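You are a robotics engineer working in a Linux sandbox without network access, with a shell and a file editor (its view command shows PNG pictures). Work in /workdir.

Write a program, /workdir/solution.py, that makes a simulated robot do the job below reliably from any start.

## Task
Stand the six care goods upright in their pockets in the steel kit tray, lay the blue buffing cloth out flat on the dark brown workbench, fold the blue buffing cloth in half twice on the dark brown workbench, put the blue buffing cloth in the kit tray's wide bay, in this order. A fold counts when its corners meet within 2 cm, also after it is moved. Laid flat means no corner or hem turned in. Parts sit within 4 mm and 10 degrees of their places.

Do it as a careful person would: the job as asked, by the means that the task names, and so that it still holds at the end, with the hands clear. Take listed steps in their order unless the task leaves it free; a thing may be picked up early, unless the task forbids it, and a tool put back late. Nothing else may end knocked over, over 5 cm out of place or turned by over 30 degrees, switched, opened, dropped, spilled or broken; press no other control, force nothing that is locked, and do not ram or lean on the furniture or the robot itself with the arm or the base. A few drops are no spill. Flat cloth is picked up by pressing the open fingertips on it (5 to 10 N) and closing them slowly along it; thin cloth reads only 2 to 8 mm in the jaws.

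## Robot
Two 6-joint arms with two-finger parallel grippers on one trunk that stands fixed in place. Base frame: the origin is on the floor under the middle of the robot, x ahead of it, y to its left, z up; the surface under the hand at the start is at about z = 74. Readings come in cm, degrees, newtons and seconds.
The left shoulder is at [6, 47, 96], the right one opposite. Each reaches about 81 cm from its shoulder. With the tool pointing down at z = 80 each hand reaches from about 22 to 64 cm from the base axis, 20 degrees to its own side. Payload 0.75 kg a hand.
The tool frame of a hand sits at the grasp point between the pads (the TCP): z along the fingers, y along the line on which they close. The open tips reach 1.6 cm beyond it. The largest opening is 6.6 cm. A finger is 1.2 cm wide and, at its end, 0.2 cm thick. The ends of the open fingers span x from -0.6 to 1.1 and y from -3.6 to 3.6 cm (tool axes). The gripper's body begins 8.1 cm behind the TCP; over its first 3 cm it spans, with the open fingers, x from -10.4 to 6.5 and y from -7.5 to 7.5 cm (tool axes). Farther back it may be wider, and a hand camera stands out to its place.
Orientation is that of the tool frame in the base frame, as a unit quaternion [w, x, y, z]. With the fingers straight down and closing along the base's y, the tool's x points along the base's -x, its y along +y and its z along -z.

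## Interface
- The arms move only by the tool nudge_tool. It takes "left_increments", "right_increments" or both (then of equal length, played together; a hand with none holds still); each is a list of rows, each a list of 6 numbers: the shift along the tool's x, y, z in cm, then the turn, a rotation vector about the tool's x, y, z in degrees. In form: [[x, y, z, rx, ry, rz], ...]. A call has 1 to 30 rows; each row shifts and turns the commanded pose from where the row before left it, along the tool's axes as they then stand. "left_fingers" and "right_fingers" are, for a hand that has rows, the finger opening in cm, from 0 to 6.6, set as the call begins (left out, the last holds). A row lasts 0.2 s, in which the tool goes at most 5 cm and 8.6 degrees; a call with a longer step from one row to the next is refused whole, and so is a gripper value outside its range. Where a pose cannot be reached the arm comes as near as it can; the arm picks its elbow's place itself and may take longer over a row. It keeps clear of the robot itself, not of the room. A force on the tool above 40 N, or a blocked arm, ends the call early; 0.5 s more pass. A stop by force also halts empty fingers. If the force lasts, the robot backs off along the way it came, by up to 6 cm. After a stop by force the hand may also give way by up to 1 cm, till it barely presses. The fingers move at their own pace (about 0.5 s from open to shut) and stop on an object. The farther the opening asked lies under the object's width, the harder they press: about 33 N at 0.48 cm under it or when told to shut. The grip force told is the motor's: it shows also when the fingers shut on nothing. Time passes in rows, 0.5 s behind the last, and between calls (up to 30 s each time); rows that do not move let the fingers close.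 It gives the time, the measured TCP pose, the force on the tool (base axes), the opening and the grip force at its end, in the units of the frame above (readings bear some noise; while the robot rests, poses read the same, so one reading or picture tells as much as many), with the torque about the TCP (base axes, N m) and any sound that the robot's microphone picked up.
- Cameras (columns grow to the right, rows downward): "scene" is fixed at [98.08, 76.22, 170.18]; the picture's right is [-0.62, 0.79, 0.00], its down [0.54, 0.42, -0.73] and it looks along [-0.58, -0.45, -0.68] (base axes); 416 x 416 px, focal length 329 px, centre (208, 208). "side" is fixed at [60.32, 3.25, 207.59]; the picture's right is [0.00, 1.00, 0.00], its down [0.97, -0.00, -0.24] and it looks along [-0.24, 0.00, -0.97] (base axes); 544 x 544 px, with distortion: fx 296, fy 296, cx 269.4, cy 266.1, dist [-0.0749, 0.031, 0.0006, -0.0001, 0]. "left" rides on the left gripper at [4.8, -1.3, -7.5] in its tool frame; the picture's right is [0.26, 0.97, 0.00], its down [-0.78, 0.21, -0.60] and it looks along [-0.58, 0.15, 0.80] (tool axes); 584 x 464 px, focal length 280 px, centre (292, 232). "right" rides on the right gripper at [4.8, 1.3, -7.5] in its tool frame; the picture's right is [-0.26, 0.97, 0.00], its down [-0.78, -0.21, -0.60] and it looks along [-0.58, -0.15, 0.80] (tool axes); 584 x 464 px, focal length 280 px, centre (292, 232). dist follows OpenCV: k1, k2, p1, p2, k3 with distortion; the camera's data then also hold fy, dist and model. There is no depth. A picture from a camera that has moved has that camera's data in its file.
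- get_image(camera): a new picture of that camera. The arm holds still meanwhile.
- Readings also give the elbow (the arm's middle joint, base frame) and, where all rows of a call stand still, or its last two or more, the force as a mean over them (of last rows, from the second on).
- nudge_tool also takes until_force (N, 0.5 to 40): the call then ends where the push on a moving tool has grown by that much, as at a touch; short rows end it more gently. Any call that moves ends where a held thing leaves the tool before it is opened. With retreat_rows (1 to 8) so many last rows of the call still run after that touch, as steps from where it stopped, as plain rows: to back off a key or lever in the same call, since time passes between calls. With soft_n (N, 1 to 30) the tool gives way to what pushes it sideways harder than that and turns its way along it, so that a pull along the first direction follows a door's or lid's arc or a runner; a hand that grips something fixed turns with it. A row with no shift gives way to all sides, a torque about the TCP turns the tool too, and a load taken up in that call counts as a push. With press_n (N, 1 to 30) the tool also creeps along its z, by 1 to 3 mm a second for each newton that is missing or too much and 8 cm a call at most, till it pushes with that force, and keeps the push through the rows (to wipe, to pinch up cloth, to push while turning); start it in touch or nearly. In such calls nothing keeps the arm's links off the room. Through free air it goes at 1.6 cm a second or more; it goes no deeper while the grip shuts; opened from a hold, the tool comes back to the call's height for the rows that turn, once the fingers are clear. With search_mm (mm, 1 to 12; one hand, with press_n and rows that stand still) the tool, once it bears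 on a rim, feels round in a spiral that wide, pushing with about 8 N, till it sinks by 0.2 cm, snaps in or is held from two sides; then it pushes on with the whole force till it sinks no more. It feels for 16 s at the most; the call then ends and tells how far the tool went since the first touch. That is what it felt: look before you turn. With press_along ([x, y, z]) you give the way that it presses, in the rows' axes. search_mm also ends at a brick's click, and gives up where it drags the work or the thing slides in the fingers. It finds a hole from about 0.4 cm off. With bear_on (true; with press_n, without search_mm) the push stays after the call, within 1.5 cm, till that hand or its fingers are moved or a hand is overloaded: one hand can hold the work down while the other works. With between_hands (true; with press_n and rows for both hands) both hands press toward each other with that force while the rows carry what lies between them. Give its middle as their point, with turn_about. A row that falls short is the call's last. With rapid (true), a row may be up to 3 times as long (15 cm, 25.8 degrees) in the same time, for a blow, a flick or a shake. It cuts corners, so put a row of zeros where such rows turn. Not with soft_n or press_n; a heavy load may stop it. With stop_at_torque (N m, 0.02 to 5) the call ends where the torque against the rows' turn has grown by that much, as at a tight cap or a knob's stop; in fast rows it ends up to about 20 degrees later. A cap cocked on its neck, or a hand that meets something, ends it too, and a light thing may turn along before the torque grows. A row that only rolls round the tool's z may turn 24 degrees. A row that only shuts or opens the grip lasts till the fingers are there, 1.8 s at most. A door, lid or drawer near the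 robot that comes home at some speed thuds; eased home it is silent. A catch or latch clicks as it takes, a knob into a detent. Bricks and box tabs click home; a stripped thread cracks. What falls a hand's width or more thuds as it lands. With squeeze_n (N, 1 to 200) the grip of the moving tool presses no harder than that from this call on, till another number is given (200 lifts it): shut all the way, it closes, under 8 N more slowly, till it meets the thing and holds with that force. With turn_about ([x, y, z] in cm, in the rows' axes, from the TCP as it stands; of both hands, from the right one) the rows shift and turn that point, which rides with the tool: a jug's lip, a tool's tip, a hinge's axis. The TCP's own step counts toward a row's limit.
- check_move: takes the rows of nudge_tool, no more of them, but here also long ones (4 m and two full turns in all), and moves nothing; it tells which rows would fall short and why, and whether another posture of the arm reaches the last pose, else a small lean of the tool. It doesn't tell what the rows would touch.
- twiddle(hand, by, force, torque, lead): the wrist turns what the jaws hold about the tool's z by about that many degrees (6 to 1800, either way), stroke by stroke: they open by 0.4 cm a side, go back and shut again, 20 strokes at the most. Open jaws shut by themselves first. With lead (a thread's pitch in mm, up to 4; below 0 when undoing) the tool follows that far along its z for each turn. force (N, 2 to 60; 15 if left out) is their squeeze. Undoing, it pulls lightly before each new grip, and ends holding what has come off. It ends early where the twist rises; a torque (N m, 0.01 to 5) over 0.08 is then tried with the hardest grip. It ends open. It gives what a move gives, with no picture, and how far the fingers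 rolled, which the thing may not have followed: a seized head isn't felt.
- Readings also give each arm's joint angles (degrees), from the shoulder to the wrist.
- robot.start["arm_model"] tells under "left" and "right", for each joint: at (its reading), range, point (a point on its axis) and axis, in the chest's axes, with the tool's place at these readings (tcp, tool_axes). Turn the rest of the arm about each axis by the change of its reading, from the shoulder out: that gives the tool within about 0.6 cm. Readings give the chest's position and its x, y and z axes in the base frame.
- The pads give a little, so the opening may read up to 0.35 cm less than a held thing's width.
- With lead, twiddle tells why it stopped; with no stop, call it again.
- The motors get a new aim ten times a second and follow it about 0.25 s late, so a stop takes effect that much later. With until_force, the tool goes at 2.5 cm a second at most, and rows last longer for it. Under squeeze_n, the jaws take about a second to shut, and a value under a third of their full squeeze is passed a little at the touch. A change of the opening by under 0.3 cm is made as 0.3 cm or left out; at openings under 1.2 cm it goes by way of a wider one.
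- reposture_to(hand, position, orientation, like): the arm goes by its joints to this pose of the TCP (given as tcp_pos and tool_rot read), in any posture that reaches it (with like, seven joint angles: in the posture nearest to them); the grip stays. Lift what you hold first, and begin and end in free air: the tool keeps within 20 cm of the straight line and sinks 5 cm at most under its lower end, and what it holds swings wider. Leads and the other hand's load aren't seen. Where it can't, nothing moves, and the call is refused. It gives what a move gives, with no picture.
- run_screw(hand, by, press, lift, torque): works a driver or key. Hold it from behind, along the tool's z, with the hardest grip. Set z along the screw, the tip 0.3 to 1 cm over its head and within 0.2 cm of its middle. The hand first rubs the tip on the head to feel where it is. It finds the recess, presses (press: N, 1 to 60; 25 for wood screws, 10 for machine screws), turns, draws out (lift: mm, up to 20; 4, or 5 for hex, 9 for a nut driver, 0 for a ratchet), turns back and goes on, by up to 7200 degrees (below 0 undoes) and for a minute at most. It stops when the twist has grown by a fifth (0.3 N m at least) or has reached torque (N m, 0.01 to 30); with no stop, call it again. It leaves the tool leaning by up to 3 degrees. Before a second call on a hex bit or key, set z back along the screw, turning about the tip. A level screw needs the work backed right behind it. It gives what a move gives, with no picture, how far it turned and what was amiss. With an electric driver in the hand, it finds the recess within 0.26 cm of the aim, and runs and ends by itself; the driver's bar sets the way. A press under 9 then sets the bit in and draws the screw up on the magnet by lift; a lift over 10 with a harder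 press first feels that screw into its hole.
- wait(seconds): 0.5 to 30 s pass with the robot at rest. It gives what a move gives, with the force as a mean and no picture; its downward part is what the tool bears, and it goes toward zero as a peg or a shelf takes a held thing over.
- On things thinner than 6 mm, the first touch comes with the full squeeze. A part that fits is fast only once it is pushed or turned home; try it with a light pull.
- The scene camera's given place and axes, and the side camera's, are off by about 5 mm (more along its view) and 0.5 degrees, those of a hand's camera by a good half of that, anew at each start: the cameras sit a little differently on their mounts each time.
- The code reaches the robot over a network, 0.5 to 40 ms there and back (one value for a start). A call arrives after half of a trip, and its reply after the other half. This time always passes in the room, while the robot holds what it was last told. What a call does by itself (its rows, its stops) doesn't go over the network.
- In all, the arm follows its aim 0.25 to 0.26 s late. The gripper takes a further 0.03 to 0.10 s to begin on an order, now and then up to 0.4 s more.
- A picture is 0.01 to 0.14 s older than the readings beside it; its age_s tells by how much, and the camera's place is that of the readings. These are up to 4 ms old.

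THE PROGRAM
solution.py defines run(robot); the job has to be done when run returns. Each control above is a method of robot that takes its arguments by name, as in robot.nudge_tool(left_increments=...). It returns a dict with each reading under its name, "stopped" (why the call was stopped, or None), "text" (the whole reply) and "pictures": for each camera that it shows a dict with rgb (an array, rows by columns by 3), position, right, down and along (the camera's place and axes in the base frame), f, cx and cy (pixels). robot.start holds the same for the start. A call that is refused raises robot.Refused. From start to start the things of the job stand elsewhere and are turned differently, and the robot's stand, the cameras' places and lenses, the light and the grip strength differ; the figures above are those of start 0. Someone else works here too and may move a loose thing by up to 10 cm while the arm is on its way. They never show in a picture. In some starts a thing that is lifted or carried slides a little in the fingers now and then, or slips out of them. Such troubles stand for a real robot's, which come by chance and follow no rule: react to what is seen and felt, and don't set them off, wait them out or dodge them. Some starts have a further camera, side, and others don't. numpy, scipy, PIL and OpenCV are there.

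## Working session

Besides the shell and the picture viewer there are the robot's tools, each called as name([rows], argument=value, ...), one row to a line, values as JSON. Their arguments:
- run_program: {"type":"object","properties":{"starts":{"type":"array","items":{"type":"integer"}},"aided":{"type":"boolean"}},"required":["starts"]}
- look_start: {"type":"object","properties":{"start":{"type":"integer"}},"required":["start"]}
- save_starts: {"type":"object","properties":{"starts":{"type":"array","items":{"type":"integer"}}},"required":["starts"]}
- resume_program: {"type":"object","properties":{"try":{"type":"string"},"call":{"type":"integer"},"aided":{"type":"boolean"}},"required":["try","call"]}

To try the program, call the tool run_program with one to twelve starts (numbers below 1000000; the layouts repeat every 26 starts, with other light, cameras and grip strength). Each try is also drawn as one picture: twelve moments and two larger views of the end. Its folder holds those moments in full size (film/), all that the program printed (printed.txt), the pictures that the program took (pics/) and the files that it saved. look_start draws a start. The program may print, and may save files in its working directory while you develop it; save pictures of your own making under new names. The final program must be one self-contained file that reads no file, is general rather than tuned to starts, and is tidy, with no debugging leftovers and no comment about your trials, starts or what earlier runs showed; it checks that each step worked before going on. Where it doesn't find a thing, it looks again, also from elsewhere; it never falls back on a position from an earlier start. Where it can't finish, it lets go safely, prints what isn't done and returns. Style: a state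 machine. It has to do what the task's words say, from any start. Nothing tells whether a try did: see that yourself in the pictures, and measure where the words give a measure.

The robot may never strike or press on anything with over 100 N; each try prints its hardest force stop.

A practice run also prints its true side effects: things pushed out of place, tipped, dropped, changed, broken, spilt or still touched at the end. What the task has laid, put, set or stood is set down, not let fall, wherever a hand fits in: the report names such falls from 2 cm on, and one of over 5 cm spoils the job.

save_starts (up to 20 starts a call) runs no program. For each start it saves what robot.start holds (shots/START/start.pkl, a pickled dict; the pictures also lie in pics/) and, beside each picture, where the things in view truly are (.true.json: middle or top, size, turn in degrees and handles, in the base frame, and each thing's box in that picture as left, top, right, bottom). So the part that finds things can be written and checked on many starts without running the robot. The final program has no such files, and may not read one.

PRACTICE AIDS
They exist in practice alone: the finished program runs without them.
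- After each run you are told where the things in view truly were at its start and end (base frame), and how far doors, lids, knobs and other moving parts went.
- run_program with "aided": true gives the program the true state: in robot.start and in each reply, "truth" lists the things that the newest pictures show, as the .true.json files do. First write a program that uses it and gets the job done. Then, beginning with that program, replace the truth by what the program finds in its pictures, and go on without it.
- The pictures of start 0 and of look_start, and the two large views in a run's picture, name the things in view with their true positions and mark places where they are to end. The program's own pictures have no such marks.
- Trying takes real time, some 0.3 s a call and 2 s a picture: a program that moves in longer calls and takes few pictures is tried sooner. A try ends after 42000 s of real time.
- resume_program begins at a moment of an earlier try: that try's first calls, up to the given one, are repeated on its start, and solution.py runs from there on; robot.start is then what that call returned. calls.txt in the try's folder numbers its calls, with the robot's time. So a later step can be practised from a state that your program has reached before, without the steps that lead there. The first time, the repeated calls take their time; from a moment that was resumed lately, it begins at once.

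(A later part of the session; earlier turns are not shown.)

```bash
cd /workdir && cat src/h_hold.py
```

```text
# ---------------------------------------------------------------- holding the cloth

FINGERTIP = vec(0.35, 0, TIP)
JOINT_SOFTNESS = vec(0.16, 0.16, 0.19, 0.5, 0.5, 0.5)
LEANS = np.arange(0.0, 72.0)
SPREAD, SWEEP = 4.0, 1.5


def tips_at(point, R):
    return Pose(point - R @ FINGERTIP, R)


def lean_needed(arm, point, R, axis, reach):
    """The least turn of the tool about `axis` through its tips that brings the wrist within `reach`."""
    back = R @ (arm.model.wrist - FINGERTIP)
    along, angles = axis * (axis @ back), np.radians(LEANS)[:, None]
    wrists = point + along + (back - along) * np.cos(angles) + np.cross(axis, back) * np.sin(angles)
    wrists = arm.base_fault(arm.errors).local(wrists)
    bent = arm.model.posture(wrists)[:, 1] - arm.errors[1] < arm.model.limits[1, 1] - 2.5
    easy = bent & (np.linalg.norm(wrists - arm.shoulder, axis=1) < reach)
    return LEANS[easy.argmax() if easy.any() else -1]


def reaching(arm, point, R):
    """The tool with its tips at the point and axes R, leaning away from its shoulder as far as it has to."""
    axis = np.cross(unit(flat(point - arm.shoulder)), UP)
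    return tips_at(point, turn(lean_needed(arm, point, R, axis, 57.0) * axis) @ R)


@functools.lru_cache(maxsize=None)
def gripper_tree():
    return spatial.cKDTree(gripper_cloud(SPREAD))


def arms_apart(joints):
    """The gap between the arms at the given joint angles."""
    if len(joints) < 2:
        return np.inf
    tools = [arm.tool_at(q) for arm, q in joints.items()]
    limbs = [np.linspace(tool.apply(arm.model.wrist), arm.model.chain(q + arm.errors[:6])[1][2], 7)
             for tool, (arm, q) in zip(tools, joints.items())]
    hands = gripper_tree().query(tools[0].local(tools[1].apply(gripper_cloud(SPREAD))))[0].min()
    forearms = [gripper_tree().query(tool.local(limb))[0].min() - 5.5 for tool, limb in zip(tools, limbs[::-1])]
    return min(hands, *forearms, spatial.distance.cdist(*limbs).min() - 11)


def passage(world, joints, stages, room=0.3, opening=3.0):
    """The arms' joints after they have gone from `joints` through stages of poses, or None if they cannot."""
    joints = dict(joints)
    for stage in stages:
        for arm, pose in zip(joints, stage):
            path = arm.line([pose], 3.0, seed=joints[arm])
            if path is None or any(q[4] < 10 or abs(q[5]) > 172 for q in path):
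                WHY['joints ' + arm.side] += 1
                return None
            if world.gaps(pose.apply(gripper_cloud(opening)))[1:].min() < room:
                WHY['room %s %s' % (arm.side, 'walls foam plate bin rags t t t t t t t'.split()[world.gaps(pose.apply(gripper_cloud(opening)))[1:].argmin()])] += 1
                return None
            joints[arm] = path[-1]
        if arms_apart(joints) < 1.5:
            WHY['apart'] += 1
            return None
    return joints


class Pinch:
    """How a hand sets its open fingertips on the cloth round a point, with its camera facing `yaw`.

    It leans about the line of its fingertips as far as reach and room ask; `joints` is None where no lean will do."""

    def __init__(self, world, arm, point, yaw, eye_distance=18.0):
        self.world, self.arm, self.point, self.yaw, self.eye_distance = world, arm, on_bench(point), yaw, eye_distance
        self.level, ahead = pointing_down(yaw), direction(yaw)
        axis = np.cross(ahead * np.sign(ahead @ (self.point - arm.shoulder)), UP)
        least, self.joints = lean_needed(arm, self.point, self.level, axis, 57.5), None
        for self.lean in [lean for lean in (least, least + 10, least + 20, least + 30) if lean <= 48] + [-12, -24] * int(least == 0):
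            R = turn(self.lean * axis) @ self.level
            edge = vec(0.5 * np.clip(-R[2, 0] / 0.15, -1, 1), 0, 0)
            self.tool = Pose(self.point + 0.2 * UP - R @ (FINGERTIP + edge), R)
            self.gap = min(world.gaps(self.tool.apply(gripper_cloud(SPREAD)))[1:].min(), self.tool.apply(GRIPPER[-8:])[:, 2].min() - BENCH - 0.8)
            self.joints = arm.joints_for(self.tool, np.zeros(6)) if self.gap > 0.8 else None
            if self.joints is not None:
                break

    def shifted(self, shift):
        return Pinch(self.world, self.arm, self.point + shift, self.yaw, self.eye_distance)

    def nudged(self, shift):
        """The shifted pinch if the hand reaches it, else this one."""
        pinch = self.shifted(shift)
        return self if pinch.joints is None else pinch

    def sideways(self, way):
        """The direction in which the fingers close, as far as it goes that way."""
        closing = self.level[:, 1]
        return closing * np.clip(1.5 * closing @ unit(way), -1, 1)

    def pressing(self, force):
        """Joints at which the fingertips bear down with about that force."""
        return self.joints - 0.46 * force * JOINT_SOFTNESS * self.arm.model.jacobian(self.joints)[1][2]

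    def lookout_joints(self):
        """Joints above the pinch at which the camera looks at its place, or None."""
        tool = Pose(self.point - self.tool.R @ self.arm.mount.apply(self.eye_distance * unit((0, -0.4, 1))), self.tool.R)
        for height in (8, 11, 14):
            tool = tool.shifted(over(BENCH + height, tool.apply(FINGERTIP)[2]) * UP)
            if self.world.gaps(tool.apply(gripper_cloud(OPEN))).min() > 1.0:
                return self.arm.joints_for(tool, self.joints)
        return None

    def cost(self):
        """How awkward the pinch is; infinite where the hand does not reach or fit, with some reach to spare."""
        if self.joints is None or abs(self.joints[5]) > 165 or self.joints[4] < 12 or self.lookout_joints is None \
                or self.shifted(1.8 * unit(flat(self.point - self.arm.shoulder))).joints is None:
            return np.inf
        return (self.lean / 25) ** 2 + 0.6 * over(2.5, self.gap) + over(abs(self.joints[5]), 90) / 60


class Carry:
    """One or two hands that carry the cloth together, to stations: their middle's x, y and z, their turn and their span.

    A single hand leads the cloth away from a point `behind` it."""

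    def __init__(self, pinches, behind=None):
        self.pinches, self.arms = pinches, [pinch.arm for pinch in pinches]
        self.behind = behind
        self.middle = np.mean([pinch.point for pinch in pinches], axis=0)
        self.line = pinches[0].point - (pinches[-1].point if behind is None else behind)
        self.station = vec(*self.middle[:2], BENCH + 2.2, 0, norm(pinches[0].point - pinches[-1].point))

    def tips(self, station):
        return [station[:3] + about_z(station[3]) @ unit(pinch.point - self.middle) * station[4] / 2 for pinch in self.pinches]

    def stages(self, stations, step=4.0):
        """The tools' poses on the way through the stations."""
        fine = [self.station]
        for end in stations:
            change = np.abs(end - fine[-1])
            fine += list(np.linspace(fine[-1], end, int(max(norm(change[:3]), change[3] / 3, change[4] / 2) / step) + 2)[1:])
        return [[reaching(pinch.arm, tip, about_z(station[3]) @ pinch.level) for pinch, tip in zip(self.pinches, self.tips(station))]
                for station in fine[1:]]

    def passable(self, world, stations):
        return passage(world, {pinch.arm: pinch.joints for pinch in self.pinches}, self.stages(stations, 6.0)) is not None


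@dataclasses.dataclass
class FaceGrip:
    """How a hand takes all the layers of a folded cloth near an open corner, `inset` from its `side` and `depth` inside its hem.

    A stroke raises the end into an arch. The hand then lies over, slides its lower finger in under the arch and shuts."""

    world: World
    arm: Arm
    stroker: Arm
    corner: np.ndarray
    inward: np.ndarray
    side: np.ndarray
    inset: float
    depth: float
    gathered: float
    facing: float
    askew: float

    ROLL, GAPE = 60.0, 6.0

    def __post_init__(self):
        self.hem = self.corner - self.inset * self.side
        self.way = about_z(self.askew * np.cross(self.side, self.inward)[2]) @ self.inward
        self.level, self.axis = pointing_down(heading(self.way) + self.facing), np.cross(self.way, UP)

    def stroke(self):
        deep = (1.4 + OPEN / 2 * abs(self.way @ self.side)) / (self.way @ self.inward)
        return Pinch(self.world, self.stroker, self.hem + deep * self.way, heading(self.way) + 180 * (self.stroker is not self.arm), 20.0)

    def shifted(self, shift):
        return dataclasses.replace(self, corner=self.corner + shift)

    def pose(self, point, roll, spin=0.0):
        """The tool with its tips at a point, lying over by `roll` and turned about the vertical by `spin`."""
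        return reaching(self.arm, point, about_z(spin) @ turn(roll * self.axis) @ self.level)

    def lower_tip(self, depth, height):
        """The open tool lying over with its lower fingertip so far inside the hem and above the bench."""
        R = turn(self.ROLL * self.axis) @ self.level
        return Pose(self.hem + depth * self.way + height * UP - R @ (FINGERTIP - vec(0, np.sign(R[2, 1]) * self.GAPE / 2, 0)), R)

    def tip_of(self, tool):
        """How far inside the hem and above the bench the open tool's lower fingertip is."""
        tip = tool.apply(FINGERTIP - vec(0, np.sign(tool.R[2, 1]) * self.GAPE / 2, 0)) - self.hem
        return vec(tip @ self.way, tip[2])

    def lying_over(self):
        return [self.pose(self.hem - 3 * self.way + 5 * UP, 0.5 * self.ROLL), self.lower_tip(-2.2, 1.5), self.lower_tip(-1.6, 0.5)]

    def shut(self):
        return tips_at(self.hem + self.depth * self.way + 1.1 * UP, turn(48 * self.axis) @ self.level)

    def joints_when_in(self):
        """The joints with the finger under the arch, or None if the hand does not reach or fit on the way there."""
        if not np.isfinite(self.stroke.cost):
            WHY['stroke ' + self.arm.side] += 1
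            return None
        poses = [*self.lying_over(), self.lower_tip(-1.1, -0.1), self.lower_tip(self.depth, 0.5)]
        joints = self.arm.joints_for(poses[0], np.zeros(6))
        return None if joints is None else passage(self.world, {self.arm: joints}, [[pose] for pose in poses], 1.0)


class Hands:
    """What the hands do with the cloth."""

    def __init__(self, body, calibration):
        self.body, self.calibration = body, calibration
        self.taken_at, self.pinches, self.blanks = {}, {}, {}

    def outlook(self, arm, joints):
        """The view that the open hand would have at these joints."""
        if arm not in self.blanks:
            self.body.set_fingers([arm], OPEN, squeeze_n=200)
            self.blanks[arm] = self.body.look(arm)
        view = copy.copy(self.blanks[arm])
        view.pose = arm.camera_at(joints)[0]
        return view

    def overlook(self, arm, points, clear=82.0):
        """Joints from which a hand sees all the points as well as it can."""
        aims = points.mean(0) + box_points((-4, 0, 4), (-4, 0, 4), (0,))[::2]
        options = [q for aim in aims for q in arm.viewpoints(aim, (22, 27, 33, 40), clear)]
        if not options:
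            raise Trouble("the %s hand cannot see the cloth" % arm.side)
        return max(options, key=lambda q: np.log(sharpness(self.outlook(arm, q), points) + 1e-4).sum())

    def look_from(self, arm, joints):
        self.body.rise(arm, 82)
        self.body.travel(arm, joints, 86, OPEN)
        return self.body.look(arm)

    def look_for(self, sheet, arm, joints, point, radius):
        """Look from these joints. Returns the view and how far from its charted place it shows the cloth round a point."""
        view = self.look_from(arm, joints)
        shift = sheet.offset(view, point, radius)
        if shift is None:
            raise Trouble("the cloth does not lie as it was seen")
        return view, shift

    def glance(self, sheet, arm, corner, inward, side):
        """The same from above a folded cloth's corner."""
        steps = np.arange(-2.5, 9, 1.4)
        self.body.park(self.body.other(arm))
        joints = self.overlook(arm, corner + box_points(steps, steps, (0,))[:, :2] @ np.array([inward, -side]))
        return self.look_for(sheet, arm, joints, corner, 6.0)

    def sight(self, sheet, pinch, point, radius):
        """From above a pinch, see how far from its charted place the cloth round a point lies."""
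        return self.look_for(sheet, pinch.arm, pinch.lookout_joints, point, radius)[1]

    def press(self, pinch, opening, force):
        """Set the fingertips down on the cloth; on the bench, that also tells how high they truly are."""
        body, arm = self.body, pinch.arm
        if pinch.joints is None:
            raise Trouble("the %s hand does not reach the cloth" % arm.side)
        body.move(arm, [pinch.tool.shifted(4 * UP), pinch.tool.shifted(1.2 * UP)], 2.5, opening)
        body.settle([arm], 0.22)
        self.slide([pinch], None, force)
        P('  pressed', arm.side, 'lean', pinch.lean, (arm.tool.p - pinch.tool.p).round(1), 'F', arm.force[2])
        if pinch.world.level_at(pinch.point) == BENCH:
            self.calibration.touch(arm, arm.tool.p[2] - pinch.tool.p[2] - 0.1)

    def slide(self, pinches, opening, force):
        """Set the fingers' opening while the hands go on to pinches close by, bearing down."""
        paths = {pinch.arm: np.linspace(pinch.arm.goal, pinch.pressing(force), 5)[1:] for pinch in pinches}
        self.body.follow(paths, opening, free=False, squeeze_n=60)

    def pinch(self, pinch, inward):
        """Press the open fingertips on the cloth, draw the outer one to the inner one and lift a little. Returns the pinch then.

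        The closing fingers push the soft arm aside. It lifts from where it then is, since springing back would pleat the cloth."""
        body, arm = self.body, pinch.arm
        for force in (7, 9):
            self.press(pinch, SPREAD, force)
            shut = pinch.nudged(pinch.sideways(inward) * SPREAD / 2)
            self.taken_at[arm] = shut.tool
            with contextlib.suppress(Slip):
                self.slide([shut], 0.0, force)
            P('  aside', flat(arm.tool.p - shut.tool.p)[:2], (arm.tool.p - shut.tool.p)[2].round(2))
            shut = shut.nudged(flat(arm.tool.p - shut.tool.p))
            with contextlib.suppress(Slip):
                body.follow({arm: [shut.pressing(4)] + (arm.line([shut.tool.shifted(2 * UP)], 1.0, seed=shut.joints) or [])}, 0.0, free=False)
            P('  pinched', arm.side, arm.opening, flat(arm.tool.p - shut.tool.p)[:2])
            if self.holding(arm):
                self.pinches[arm] = shut
                return shut
        raise Trouble("the %s hand does not get hold of the cloth" % arm.side)

    def arch(self, grip):
        """Gather the end into an arch that is high enough to stand by itself."""
        body, arm = self.body, grip.stroker
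        self.press(grip.stroke, OPEN, 5.5)
        with contextlib.suppress(Slip):
            body.follow({arm: [arm.goal] * 2}, grip.gathered, free=False, squeeze_n=200)
        with contextlib.suppress(Slip):
            body.move(arm, [grip.stroke.tool.shifted(1.3 * UP)], 1.0, grip.gathered + 0.5, free=False)
        body.move(arm, [grip.stroke.tool.shifted(3.5 * UP)], 1.5, OPEN, free=False)

    def smooth(self, pinch):
        """Press the fingertips astride an arch and part them, so that it lies flat again."""
        self.set_down_on(pinch, 2.5)
        self.body.follow({pinch.arm: [pinch.arm.goal] * 3}, OPEN, free=False)
        self.body.move(pinch.arm, [pinch.tool.shifted(4 * UP)], 1.5, free=False)

    def stroke(self, pinches, force):
        """Take a hand that bears on the cloth along through pinches, and lift it."""
        arm, last = pinches[0].arm, pinches[-1].tool
        self.body.follow({arm: [pinch.pressing(force) for pinch in pinches + pinches[-1:]]}, free=False)
        P('  stroke', arm.side, (arm.tool.p - last.p).round(1))
        self.body.move(arm, [last.shifted(2 * UP), last.shifted(5 * UP)], 1.5, free=False)

    def slide_under(self, grip):
        """Feel for the bench with the lower finger, and slide it along the bench in under the arch."""
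        body, arm = self.body, grip.arm
        body.settle([arm], 0.2)
        CLOTH('arch', grip)
        body.move(arm, [grip.lower_tip(-1.4, -0.8)], 0.4, free=False)
        floor = grip.tip_of(arm.tool)[1]
        P('  touch', grip.tip_of(arm.tool), arm.force)
        body.move(arm, [grip.lower_tip(-1.2, floor - 0.25), grip.lower_tip(grip.depth - 1.1, floor - 0.25)], 0.5, free=False)
        P('  slid', grip.tip_of(arm.tool), arm.force)
        lag = np.clip(grip.depth - 1.1 - grip.tip_of(arm.tool)[0], 0, 1.2)
        body.move(arm, [grip.lower_tip(grip.depth - 1.1 + lag, floor - 0.1), grip.lower_tip(grip.depth + lag / 2, floor + 0.6)], 0.5, free=False)
        P('  in', grip.tip_of(arm.tool))

    def shut_on(self, grip, thickness):
        """Lie over, slide in and shut the fingers. If they hold less than that thickness, a layer is left out, and they open again."""
        body, arm = self.body, grip.arm
        body.move(arm, grip.lying_over(), 2.5, grip.GAPE)
        self.slide_under(grip)
        body.follow({arm: arm.line([grip.shut()], 1.0, 3)}, 0.0, free=False)
        CLOTH('shut %.2f' % arm.opening, grip)
        if not thickness < arm.opening < 2.0:
            body.follow({arm: arm.line([grip.lower_tip(grip.depth - 0.5, 0.6)], 1.0, 3)}, grip.GAPE, free=False)
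            raise Trouble("the fingers do not hold all the layers")
        self.taken_at[arm], self.pinches[arm] = grip.shut(), None

    def take_by_faces(self, sheet, grip, thickness):
        """Take a folded cloth's end, each hand after a look of its own, or else leave it smooth. Returns the grip as it then is."""
        body, arm, stroker = self.body, grip.arm, grip.stroker
        own = None if stroker is arm else self.glance(sheet, arm, grip.corner, grip.inward, grip.side)[1]
        body.park(body.other(stroker))
        stroked = grip.shifted(self.sight(sheet, grip.stroke, grip.corner, 6.0))
        self.arch(stroked)
        grip = stroked if own is None else grip.shifted(own)
        try:
            if own is not None:
                body.park(stroker)
                body.travel(arm, arm.joints_for(grip.lying_over()[0].shifted(5 * UP), np.zeros(6)), 86)
            self.shut_on(grip, thickness)
        except Trouble:
            if arm.tool.p[2] < BENCH + 6:
                body.move(arm, [grip.lower_tip(-2.2, 1.4), grip.lying_over()[0]], 1.0, grip.GAPE, free=False)
            body.park(body.other(stroker))
            self.smooth(stroked.stroke)
            raise
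        return grip

    def set_down_on(self, pinch, opening):
        """Come over a pinch and bear lightly on the cloth there with the open fingertips."""
        self.body.rise(pinch.arm, 82)
        above = (pinch.arm.joints_for(pinch.tool.shifted(height * UP), pinch.joints) for height in (7, 5, 4))
        self.body.travel(pinch.arm, next((q for q in above if q is not None), None), 81, opening)
        self.press(pinch, opening, 4.5)

    def lay_down(self, arm, laying, leaving):
        """Take the cloth through the poses, open the fingers and withdraw."""
        self.body.move(arm, laying, 2.0, free=False)
        if not self.holding(arm):
            raise Trouble("the cloth has left the fingers")
        self.body.follow({arm: arm.line([laying[-1].shifted(0.45 * UP)], 1.0, 2)}, 2.2, free=False)
        self.taken_at.clear()
        self.body.move(arm, leaving, 1.5, free=False)

    def holding(self, arm, least=0.12):
        return arm in self.taken_at and least < arm.opening < 2.0

    def carry(self, carry, stations, step=2.5):
        self.body.move_both(dict(zip(carry.arms, zip(*carry.stages(stations)))), step, free=False)
        carry.station = stations[-1]
        if not all(self.holding(arm) for arm in carry.arms):
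            raise Trouble("the cloth has left the fingers")

    def stretch(self, carry, step, most):
        """Part the hands until the cloth between them holds them back; returns their span then."""
        while True:
            span = norm(np.subtract(*[arm.tool.apply(FINGERTIP) for arm in carry.arms]))
            P('  span %.1f lag %.2f' % (span, carry.station[4] - span))
            step = 1.2 if carry.station[4] - span > 0.45 else step
            if carry.station[4] - span > 0.75 or carry.station[4] + step > most:
                return span
            self.carry(carry, [carry.station + vec(0, 0, 0, 0, step)])

    def iron(self, strokes):
        """Land the fingertips and part them under pressure, so that the pinched pleats lie flat again."""
        fitting = [all(pinch.joints is not None for pinch in stroke) for stroke in strokes]
        P('  iron', fitting)
        self.body.move_both({landed.arm: [reaching(landed.arm, landed.point + 1.2 * UP, landed.level) if not fits
                                          else landed.tool.shifted(0.4 * UP)] for (landed, _), fits in zip(strokes, fitting)}, 1.5, free=False)
        for pinches, opening in zip(zip(*itertools.compress(strokes, fitting)), (None, SPREAD + 0.4)):
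            self.slide(pinches, opening, 4)

    def let_go(self, carry, opening):
        """Open the fingers and draw them up and away."""
        self.body.set_fingers(carry.arms, opening)
        self.taken_at.clear()
        paths = {}
        for arm, tip in zip(carry.arms, carry.tips(carry.station)):
            tool, away = arm.tool_at(arm.goal), unit(flat(arm.shoulder - tip))
            paths[arm] = [tool.shifted(3 * UP + away), tool.shifted(10 * UP + 5 * away)]
        self.body.move_both(paths, 1.5, free=False)

    def put_back(self):
        """Lower what the hands hold to where they took it, let go, and rise."""
        body = self.body
        tools = {arm: tool for arm, tool in self.taken_at.items() if self.holding(arm, 0.02)}
        if tools:
            above = lambda arm: tools[arm].shifted(max(arm.tool.p[2] - tools[arm].p[2], 2) * UP)
            far = [arm for arm in tools if norm(flat(arm.tool.p - tools[arm].p)) > 8]
            if far and len(tools) == 1:
                body.rise(far[0], BENCH + 29)
            for stage in (above, lambda arm: tools[arm].shifted(0.8 * UP)):
                goals = {arm: arm.joints_for(stage(arm), np.zeros(6)) for arm in tools}
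                if all(q is not None for q in goals.values()):
                    count = max(len(arm.sweep(q)) for arm, q in goals.items())
                    body.follow({arm: np.linspace(arm.goal, q, 2 * count + 1)[1:] for arm, q in goals.items()}, free=False)
        body.set_fingers(body.arms, SPREAD, squeeze_n=200)
        self.taken_at.clear()
        for arm in body.arms:
            body.rise(arm)
```

```bash
cd /workdir && cat src/g_sheet.py && grep -n "def white_line" -A22 bak/src_178/g_sheet.py && grep -n "def sight" -A28 bak/src_178/h_hold.py
```

```text
# ---------------------------------------------------------------- seeing the cloth

LENGTH, WIDTH, CELL, LINE = 38.8, 29.3, 4.85, 0.8
QUARTER = vec(15.5, 20.5)
CLOTH_POINTS = BENCH_CHART.points(BENCH + 0.2)


def over(values, limit):
    return np.maximum(values - limit, 0)


def angle_between(a, b):
    return np.degrees(np.arccos(np.clip(a @ b, -1, 1)))


def on_bench(point):
    return vec(point[0], point[1], BENCH)


def disk(radius):
    size = 2 * int(round(radius / BENCH_CHART.cell)) + 1
    return cv2.getStructuringElement(cv2.MORPH_ELLIPSE, (size, size))


def sharpness(view, points, steepest=0.68):
    """How well a view shows points on the bench: 0 where it does not, or only at a slant."""
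    distance = np.linalg.norm(points - view.pose.p, axis=-1)
    steep = (view.pose.p[2] - points[..., 2]) / distance
    return np.where(view.shows(view.project(points)) & (steep > steepest), steep ** 3 / distance, 0)


def cloth_chart(view, points):
    """How much each cell of the bench's chart looks like the cloth, blue or white amid blue, in a view."""
    tint = view.tint - view.bench_tint.astype(np.float32)
    blueness = tint[..., 1] - tint[..., 0]
    blue_or_white = np.clip(np.minimum((blueness + 0.3 * tint[..., 2] - 0.42) / 0.3, (blueness - 0.12) / 0.1) + 0.5, 0, 1)
    pixels = view.project(points)
    blue = cv2.morphologyEx((sample(view.likeness("blue"), pixels) > 0.5).astype(np.uint8), cv2.MORPH_OPEN, disk(0.2))
    return sample(blue_or_white, pixels) * cv2.dilate(blue, disk(1.4))


def paleness(view, points):
    """How far from blue a view shows the points."""
    return sample(view.tint[..., 0] - view.tint[..., 1], view.project(points))


def weave_chart(pale):
    """For each cell, a complex number whose angle is four times the heading of the cloth's white lines there."""
    pale = cv2.GaussianBlur(pale, (0, 0), 1.2)
    slope = np.gradient(pale, axis=1) + 1j * np.gradient(pale, axis=0)
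    return ndimage.uniform_filter(slope ** 4 / (np.abs(slope) ** 2 + 1e-9), 7)


Tip = collections.namedtuple("Tip", "place legs flaw")


class Sheet:
    """The cloth as views show it at some height above the bench, each place taken from the view that shows it best."""

    def __init__(self, world, views=(), height=0.2):
        self.bench, self.height = world.surface(), height
        self.likeness, self.pale, self.sharpness = np.zeros((3, *BENCH_CHART.shape), np.float32)
        self.mask, self.weave = np.zeros(BENCH_CHART.shape, np.uint8), np.zeros(BENCH_CHART.shape, complex)
        self.area, self.outline, self.depth = 0.0, None, None
        for view in views:
            self.add(view)

    def add(self, view):
        points = BENCH_CHART.points(BENCH + self.height)
        pale, shown = paleness(view, points), sharpness(view, points)
        better = shown > self.sharpness
        for chart, seen in ((self.likeness, cloth_chart(view, points)), (self.pale, pale), (self.weave, weave_chart(pale)), (self.sharpness, shown)):
            chart[better] = seen[better]
        mask = cv2.morphologyEx((cv2.GaussianBlur(self.likeness, (0, 0), 0.7) > 0.5).astype(np.uint8), cv2.MORPH_OPEN, disk(0.4))
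        pieces, count = ndimage.label(mask)
        sizes = ndimage.sum(self.bench, pieces, range(1, count + 1)) * BENCH_CHART.cell ** 2
        if count and sizes.max() > 8:
            self.mask = ndimage.binary_fill_holes(pieces == 1 + sizes.argmax()).astype(np.uint8)
            contour = cv2.findContours(self.mask, cv2.RETR_EXTERNAL, cv2.CHAIN_APPROX_NONE)[0][0][:, 0]
            self.outline = np.column_stack([BENCH_CHART.places(contour), np.full(len(contour), BENCH)])
            self.area = self.mask.sum() * BENCH_CHART.cell ** 2
            self.depth = distance_chart(self.mask == 0) - distance_chart(self.mask == 1)

    def unseen(self):
        """Points to which the cloth may go on beyond what the views show."""
        return CLOTH_POINTS[(cv2.dilate(self.mask, disk(1.0)) > 0) & (self.sharpness == 0)]

    def rectangle(self):
        """The least rectangle round the cloth: a frame with y along its long side, toward the left, and its size."""
        (x, y), size, angle = cv2.minAreaRect(self.outline[:, :2].astype(np.float32))
        return Pose(vec(x, y, BENCH), about_z(wrap(angle + 90 * (size[0] > size[1]), 180))), np.sort(size)

    def corner(self, far, left):
        """Where the cloth's edges meet at a corner of its rectangle, given by signs, and how far it stays from there."""
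        frame, size = self.rectangle()
        points = frame.local(self.outline)[:, :2] * (far, left)
        gaps = np.linalg.norm(points - size / 2, axis=1)
        corner = np.percentile(points[gaps < gaps.min() + 4.5], 85, axis=0)
        return frame.apply(np.append(corner * (far, left), 0)), np.linalg.norm(points - corner, axis=1).min()

    def hems_meet(self, far, left):
        """The same by the hems well away from that corner, which may be turned in."""
        frame, size = self.rectangle()
        points = size / 2 - frame.local(self.outline)[:, :2] * (far, left)
        corner = [np.median(points[np.argsort(np.abs(points[:, 1 - i] - 10) + points[:, i] / 4)[:30], i]) for i in (0, 1)]
        return frame.apply(np.append((size / 2 - corner) * (far, left), 0)), np.linalg.norm(points - corner, axis=1).min()

    def strays(self, size, corner):
        """How far at the most the outline strays from a rectangle of that size: by its corners' places, their cuts, and its dents."""
        signs = np.array([(1, 1), (1, -1), (-1, -1), (-1, 1)])
        corners, cuts = map(np.array, zip(*[corner(*sign) for sign in signs]))
        seen, ideal = (points @ (1, 1j) for points in (corners[:, :2], signs * (size + 0.6) / 2))
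        fitted = seen.mean() + ideal * np.exp(1j * np.angle(np.vdot(ideal, seen - seen.mean())))
        edges = np.linspace(corners, np.roll(corners, 1, axis=0), 60).reshape(-1, 3)
        uncut = (spatial.distance.cdist(edges, corners) > 2 * cuts).all(1)
        return vec(np.abs(seen - fitted).max(), cuts.max(), (-on_chart(self.depth, edges) * uncut).max())

    def turned_in(self, corner, ways):
        """Where the white lines put the flat cloth's corner, whose hems run these ways, and how much of it is missing."""
        steps, band = np.arange(0.5, 1.5, 0.02) * CELL, np.arange(1.2, 1.81, 0.05) * CELL
        for way, across in (ways, ways[::-1], ways):
            pale = np.median(sample(self.pale, BENCH_CHART.cells(corner + steps[:, None, None] * way + band[:, None] * across)), axis=1)
            corner = corner + way * np.angle(over(pale, np.median(pale)) ** 2 @ np.exp(2j * np.pi * steps / CELL)) / (2 * np.pi) * CELL
        points = (self.outline - corner) @ ways.T
        hems = [points[np.abs(points[:, 1 - i] - 1.5 * CELL) < 1.5, i].min(initial=CELL) for i in (0, 1)]
        return corner, max((points - np.clip(hems, -LINE / 2, LINE / 2)).sum(1).min() / np.sqrt(2), max(hems) - LINE / 2)

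    def across_weave(self, place, way):
        """How far a direction is from following the white lines round a place, from 0 to 1."""
        points = place + box_points(*[np.arange(-6, 6.1, 0.4)] * 2, (0,))
        weave = on_chart(self.weave, points) * (on_chart(self.depth, points) > 0.8)
        return (abs(weave.sum()) - (weave.sum() * np.exp(-4j * np.radians(heading(way)))).real) / (2 * np.abs(weave).sum() + 1e-3)

    def cut(self, start, way, across):
        """Along a band from `start`, 1.2 to 3.8 cm to one side: the steps from where it meets the cloth on, and its paleness at each."""
        steps = np.arange(-4, 14, 0.1)
        cells = BENCH_CHART.cells(start + steps[:, None, None] * way + np.arange(1.2, 3.9, 0.2)[:, None] * across)
        cloth, pale = (np.median(sample(chart, cells), axis=1) for chart in (self.likeness, self.pale))
        edge = np.cumsum(0.5 - cloth[steps < 6]).argmax() + 1
        return steps[edge:], pale[edge:]

    def creased_on_line(self, corner, way, across):
        """Whether a crease lies on a white line near a corner, so that no line shows just inside it."""
        pale = self.cut(corner, way, across)[1][:32]
        P('  crease', ''.join('%d' % np.clip((x - pale.min()) * 12, 0, 9) for x in pale))
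        return (pale - np.minimum.accumulate(pale)).max() < 0.15

    def layer_corners(self, corner, inward, side):
        """Near a folded cloth's open corner: where its outline has that corner, and where, by the white lines, its top layer has."""
        ways, edges, lines = np.array([inward, -side]), np.zeros(2), np.zeros(2)
        for i in (0, 1, 0):
            steps, pale = self.cut(corner + edges[1 - i] * ways[1 - i], ways[i], ways[1 - i])
            edges[i], window = steps[0] + 0.2, np.abs(steps - steps[0] - CELL) < CELL / 2
            wave = over(pale[window], np.median(pale[window])) @ np.exp(2j * np.pi * (steps[window] - edges[i]) / CELL)
            lines[i] = edges[i] + wrap(np.angle(wave) / (2 * np.pi) * CELL - 1.4, CELL) + 1.4
        P('  layers', edges, lines)
        return [corner + edges @ ways, corner + lines @ ways]

    def tips(self):
        """The outline's convex corners, each with the directions of its two legs and how unlike a true corner it is."""
        ring = np.vstack([self.outline, self.outline[:1]])
        run = np.append(0, np.cumsum(np.linalg.norm(np.diff(ring, axis=0), axis=1)))
        steps = np.arange(0, run[-1], 0.2)
        at = lambda shift: np.column_stack([np.interp(steps + shift, run, ring[:, i], period=run[-1]) for i in range(3)])
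        bulge = on_chart(self.depth, (at(-2.5) + at(2.5)) / 2) > 0
        bulge = bulge * np.linalg.norm((at(-2.5) + at(2.5)) / 2 - at(0), axis=1)
        found = np.flatnonzero((bulge == ndimage.maximum_filter1d(bulge, 21, mode="wrap")) & (bulge > 0.6))
        legs = [[unit(at(5 * side)[i] - at(side)[i]) for side in (-1, 1)] for i in found]
        return [Tip(at(0)[i], pair, min(abs(angle_between(*pair) - 90) / 30, 1) + min(over(1.35, bulge[i]) / 0.5, 1))
                for i, pair in zip(found, legs)]

    def alignment(self, start, end, parts=4):
        """How well the white lines on the cloth's side of a line follow it, from -1 to 1: they do along a hem that lies on top."""
        inward = unit(np.cross(end - start, UP))
        inward *= np.sign(inward @ (self.outline.mean(0) - start))
        points = np.linspace(start, end, 160)[:, None] + np.arange(0, 6, 0.25)[:, None] * inward
        weave = (on_chart(self.weave, points) * (on_chart(self.depth, points) > 1.2)).reshape(parts, -1)
        return np.mean((weave.sum(1) * np.exp(-4j * np.radians(heading(end - start)))).real / (np.abs(weave).sum(1) + 1e-3))

    def true_corners(self):
        """The places of the outline's tips, those first that are square and lie along the white lines."""
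        doubt = lambda tip: tip.flaw - sum(self.alignment(tip.place, tip.place + 9 * leg, 1) for leg in tip.legs)
        return [tip.place for tip in sorted(self.tips(), key=doubt)]

    def offset(self, view, point, radius):
        """How far from where it was charted a closer view shows the cloth round a point, or None if it differs."""
        likeness, shown = cloth_chart(view, CLOTH_POINTS), sharpness(view, CLOTH_POINTS, 0.4)
        column, row = np.round(BENCH_CHART.cells(point)).astype(int)
        half, reach = int(radius / BENCH_CHART.cell), 20
        around = lambda chart, size: cv2.getRectSubPix(np.float32(chart), (2 * size + 1,) * 2, (float(column), float(row)))
        weight = around(shown > 0, half) * disk(half * BENCH_CHART.cell)
        misfit = cv2.matchTemplate(around(self.likeness, half + reach), around(likeness, half), cv2.TM_SQDIFF, mask=weight)
        shifts = np.stack(np.meshgrid(*[np.arange(-reach, reach + 1)] * 2), -1) * BENCH_CHART.cell
        misfit = misfit * BENCH_CHART.cell ** 2 + 0.3 * np.linalg.norm(shifts, axis=2)
        share = np.exp((misfit.min() - misfit) / 0.3)
        shift = (shifts * share[..., None]).sum((0, 1)) / share.sum()
        cloth = (around(likeness, half) * weight).sum() * BENCH_CHART.cell ** 2
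        P('  offset', -shift, 'misfit %.1f cloth %.0f' % (misfit.min(), cloth))
        return flat(-shift) if misfit.min() < 2 + radius and norm(shift) < 3.6 and cloth > 6 else None
60:def white_line(view, point, along):
61-    """The shift from a point to the white line that runs by it in the given direction; none if no line shows."""
62-    across, steps = np.cross(UP, along), np.arange(-2.3, 2.31, 0.1)
63-    points = point + 0.2 * UP + steps[:, None, None] * across + np.arange(-1, 2.5, 0.2)[:, None] * along
64-    redness = np.median(paleness(view, points), axis=1)
65-    peak = over(redness - np.median(redness), 0.5 * (redness.max() - np.median(redness))) * (np.abs(steps - steps[redness.argmax()]) < 0.7)
66-    P('  line %.2f at %.2f' % (redness.max() - np.median(redness), peak @ steps / (peak.sum() + 1e-9)))
67-    return across * (peak @ steps / peak.sum() if peak.max() > 0.08 else 0.0)
68-
69-
70-Tip = collections.namedtuple("Tip", "place legs flaw")
71-
72-
73-class Sheet:
74-    """The cloth as views show it at some height above the bench, each place taken from the view that shows it best."""
75-
76-    def __init__(self, world, views=(), height=0.2):
77-        self.bench, self.height = world.surface(), height
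78-        self.likeness, self.pale, self.sharpness = np.zeros((3, *BENCH_CHART.shape), np.float32)
79-        self.mask, self.weave = np.zeros(BENCH_CHART.shape, np.uint8), np.zeros(BENCH_CHART.shape, complex)
80-        self.area, self.outline, self.depth = 0.0, None, None
81-        for view in views:
82-            self.add(view)
258:    def sight(self, sheet, pinch, point, radius, on_line=False):
259-        """The same from above a pinch, across it by the white line there if the pinch is to be on one."""
260-        view, shift = self.look_for(sheet, pinch.arm, pinch.lookout_joints, point, radius)
261-        return shift + white_line(view, pinch.point + shift, unit(pinch.point - point)) if on_line else shift
262-
263-    def press(self, pinch, opening, force):
264-        """Set the fingertips down on the cloth; on the bench, that also tells how high they truly are."""
265-        body, arm = self.body, pinch.arm
266-        if pinch.joints is None:
267-            raise Trouble("the %s hand does not reach the cloth" % arm.side)
268-        body.move(arm, [pinch.tool.shifted(4 * UP), pinch.tool.shifted(1.2 * UP)], 2.5, opening)
269-        body.settle([arm], 0.22)
270-        self.slide([pinch], None, force)
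271-        P('  pressed', arm.side, 'lean', pinch.lean, (arm.tool.p - pinch.tool.p).round(1), 'F', arm.force[2])
272-        if pinch.world.level_at(pinch.point) == BENCH:
273-            self.calibration.touch(arm, arm.tool.p[2] - pinch.tool.p[2] - 0.1)
274-
275-    def slide(self, pinches, opening, force):
276-        """Set the fingers' opening while the hands go on to pinches close by, bearing down."""
277-        paths = {pinch.arm: np.linspace(pinch.arm.goal, pinch.pressing(force), 5)[1:] for pinch in pinches}
278-        self.body.follow(paths, opening, free=False, squeeze_n=60)
279-
280-    def pinch(self, pinch, inward):
281-        """Press the open fingertips on the cloth, draw the outer one to the inner one and lift a little. Returns the pinch then.
282-
283-        The closing fingers push the soft arm aside. It lifts from where it then is, since springing back would pleat the cloth."""
284-        body, arm = self.body, pinch.arm
285-        for force in (7, 9):
286-            self.press(pinch, SPREAD, force)
```

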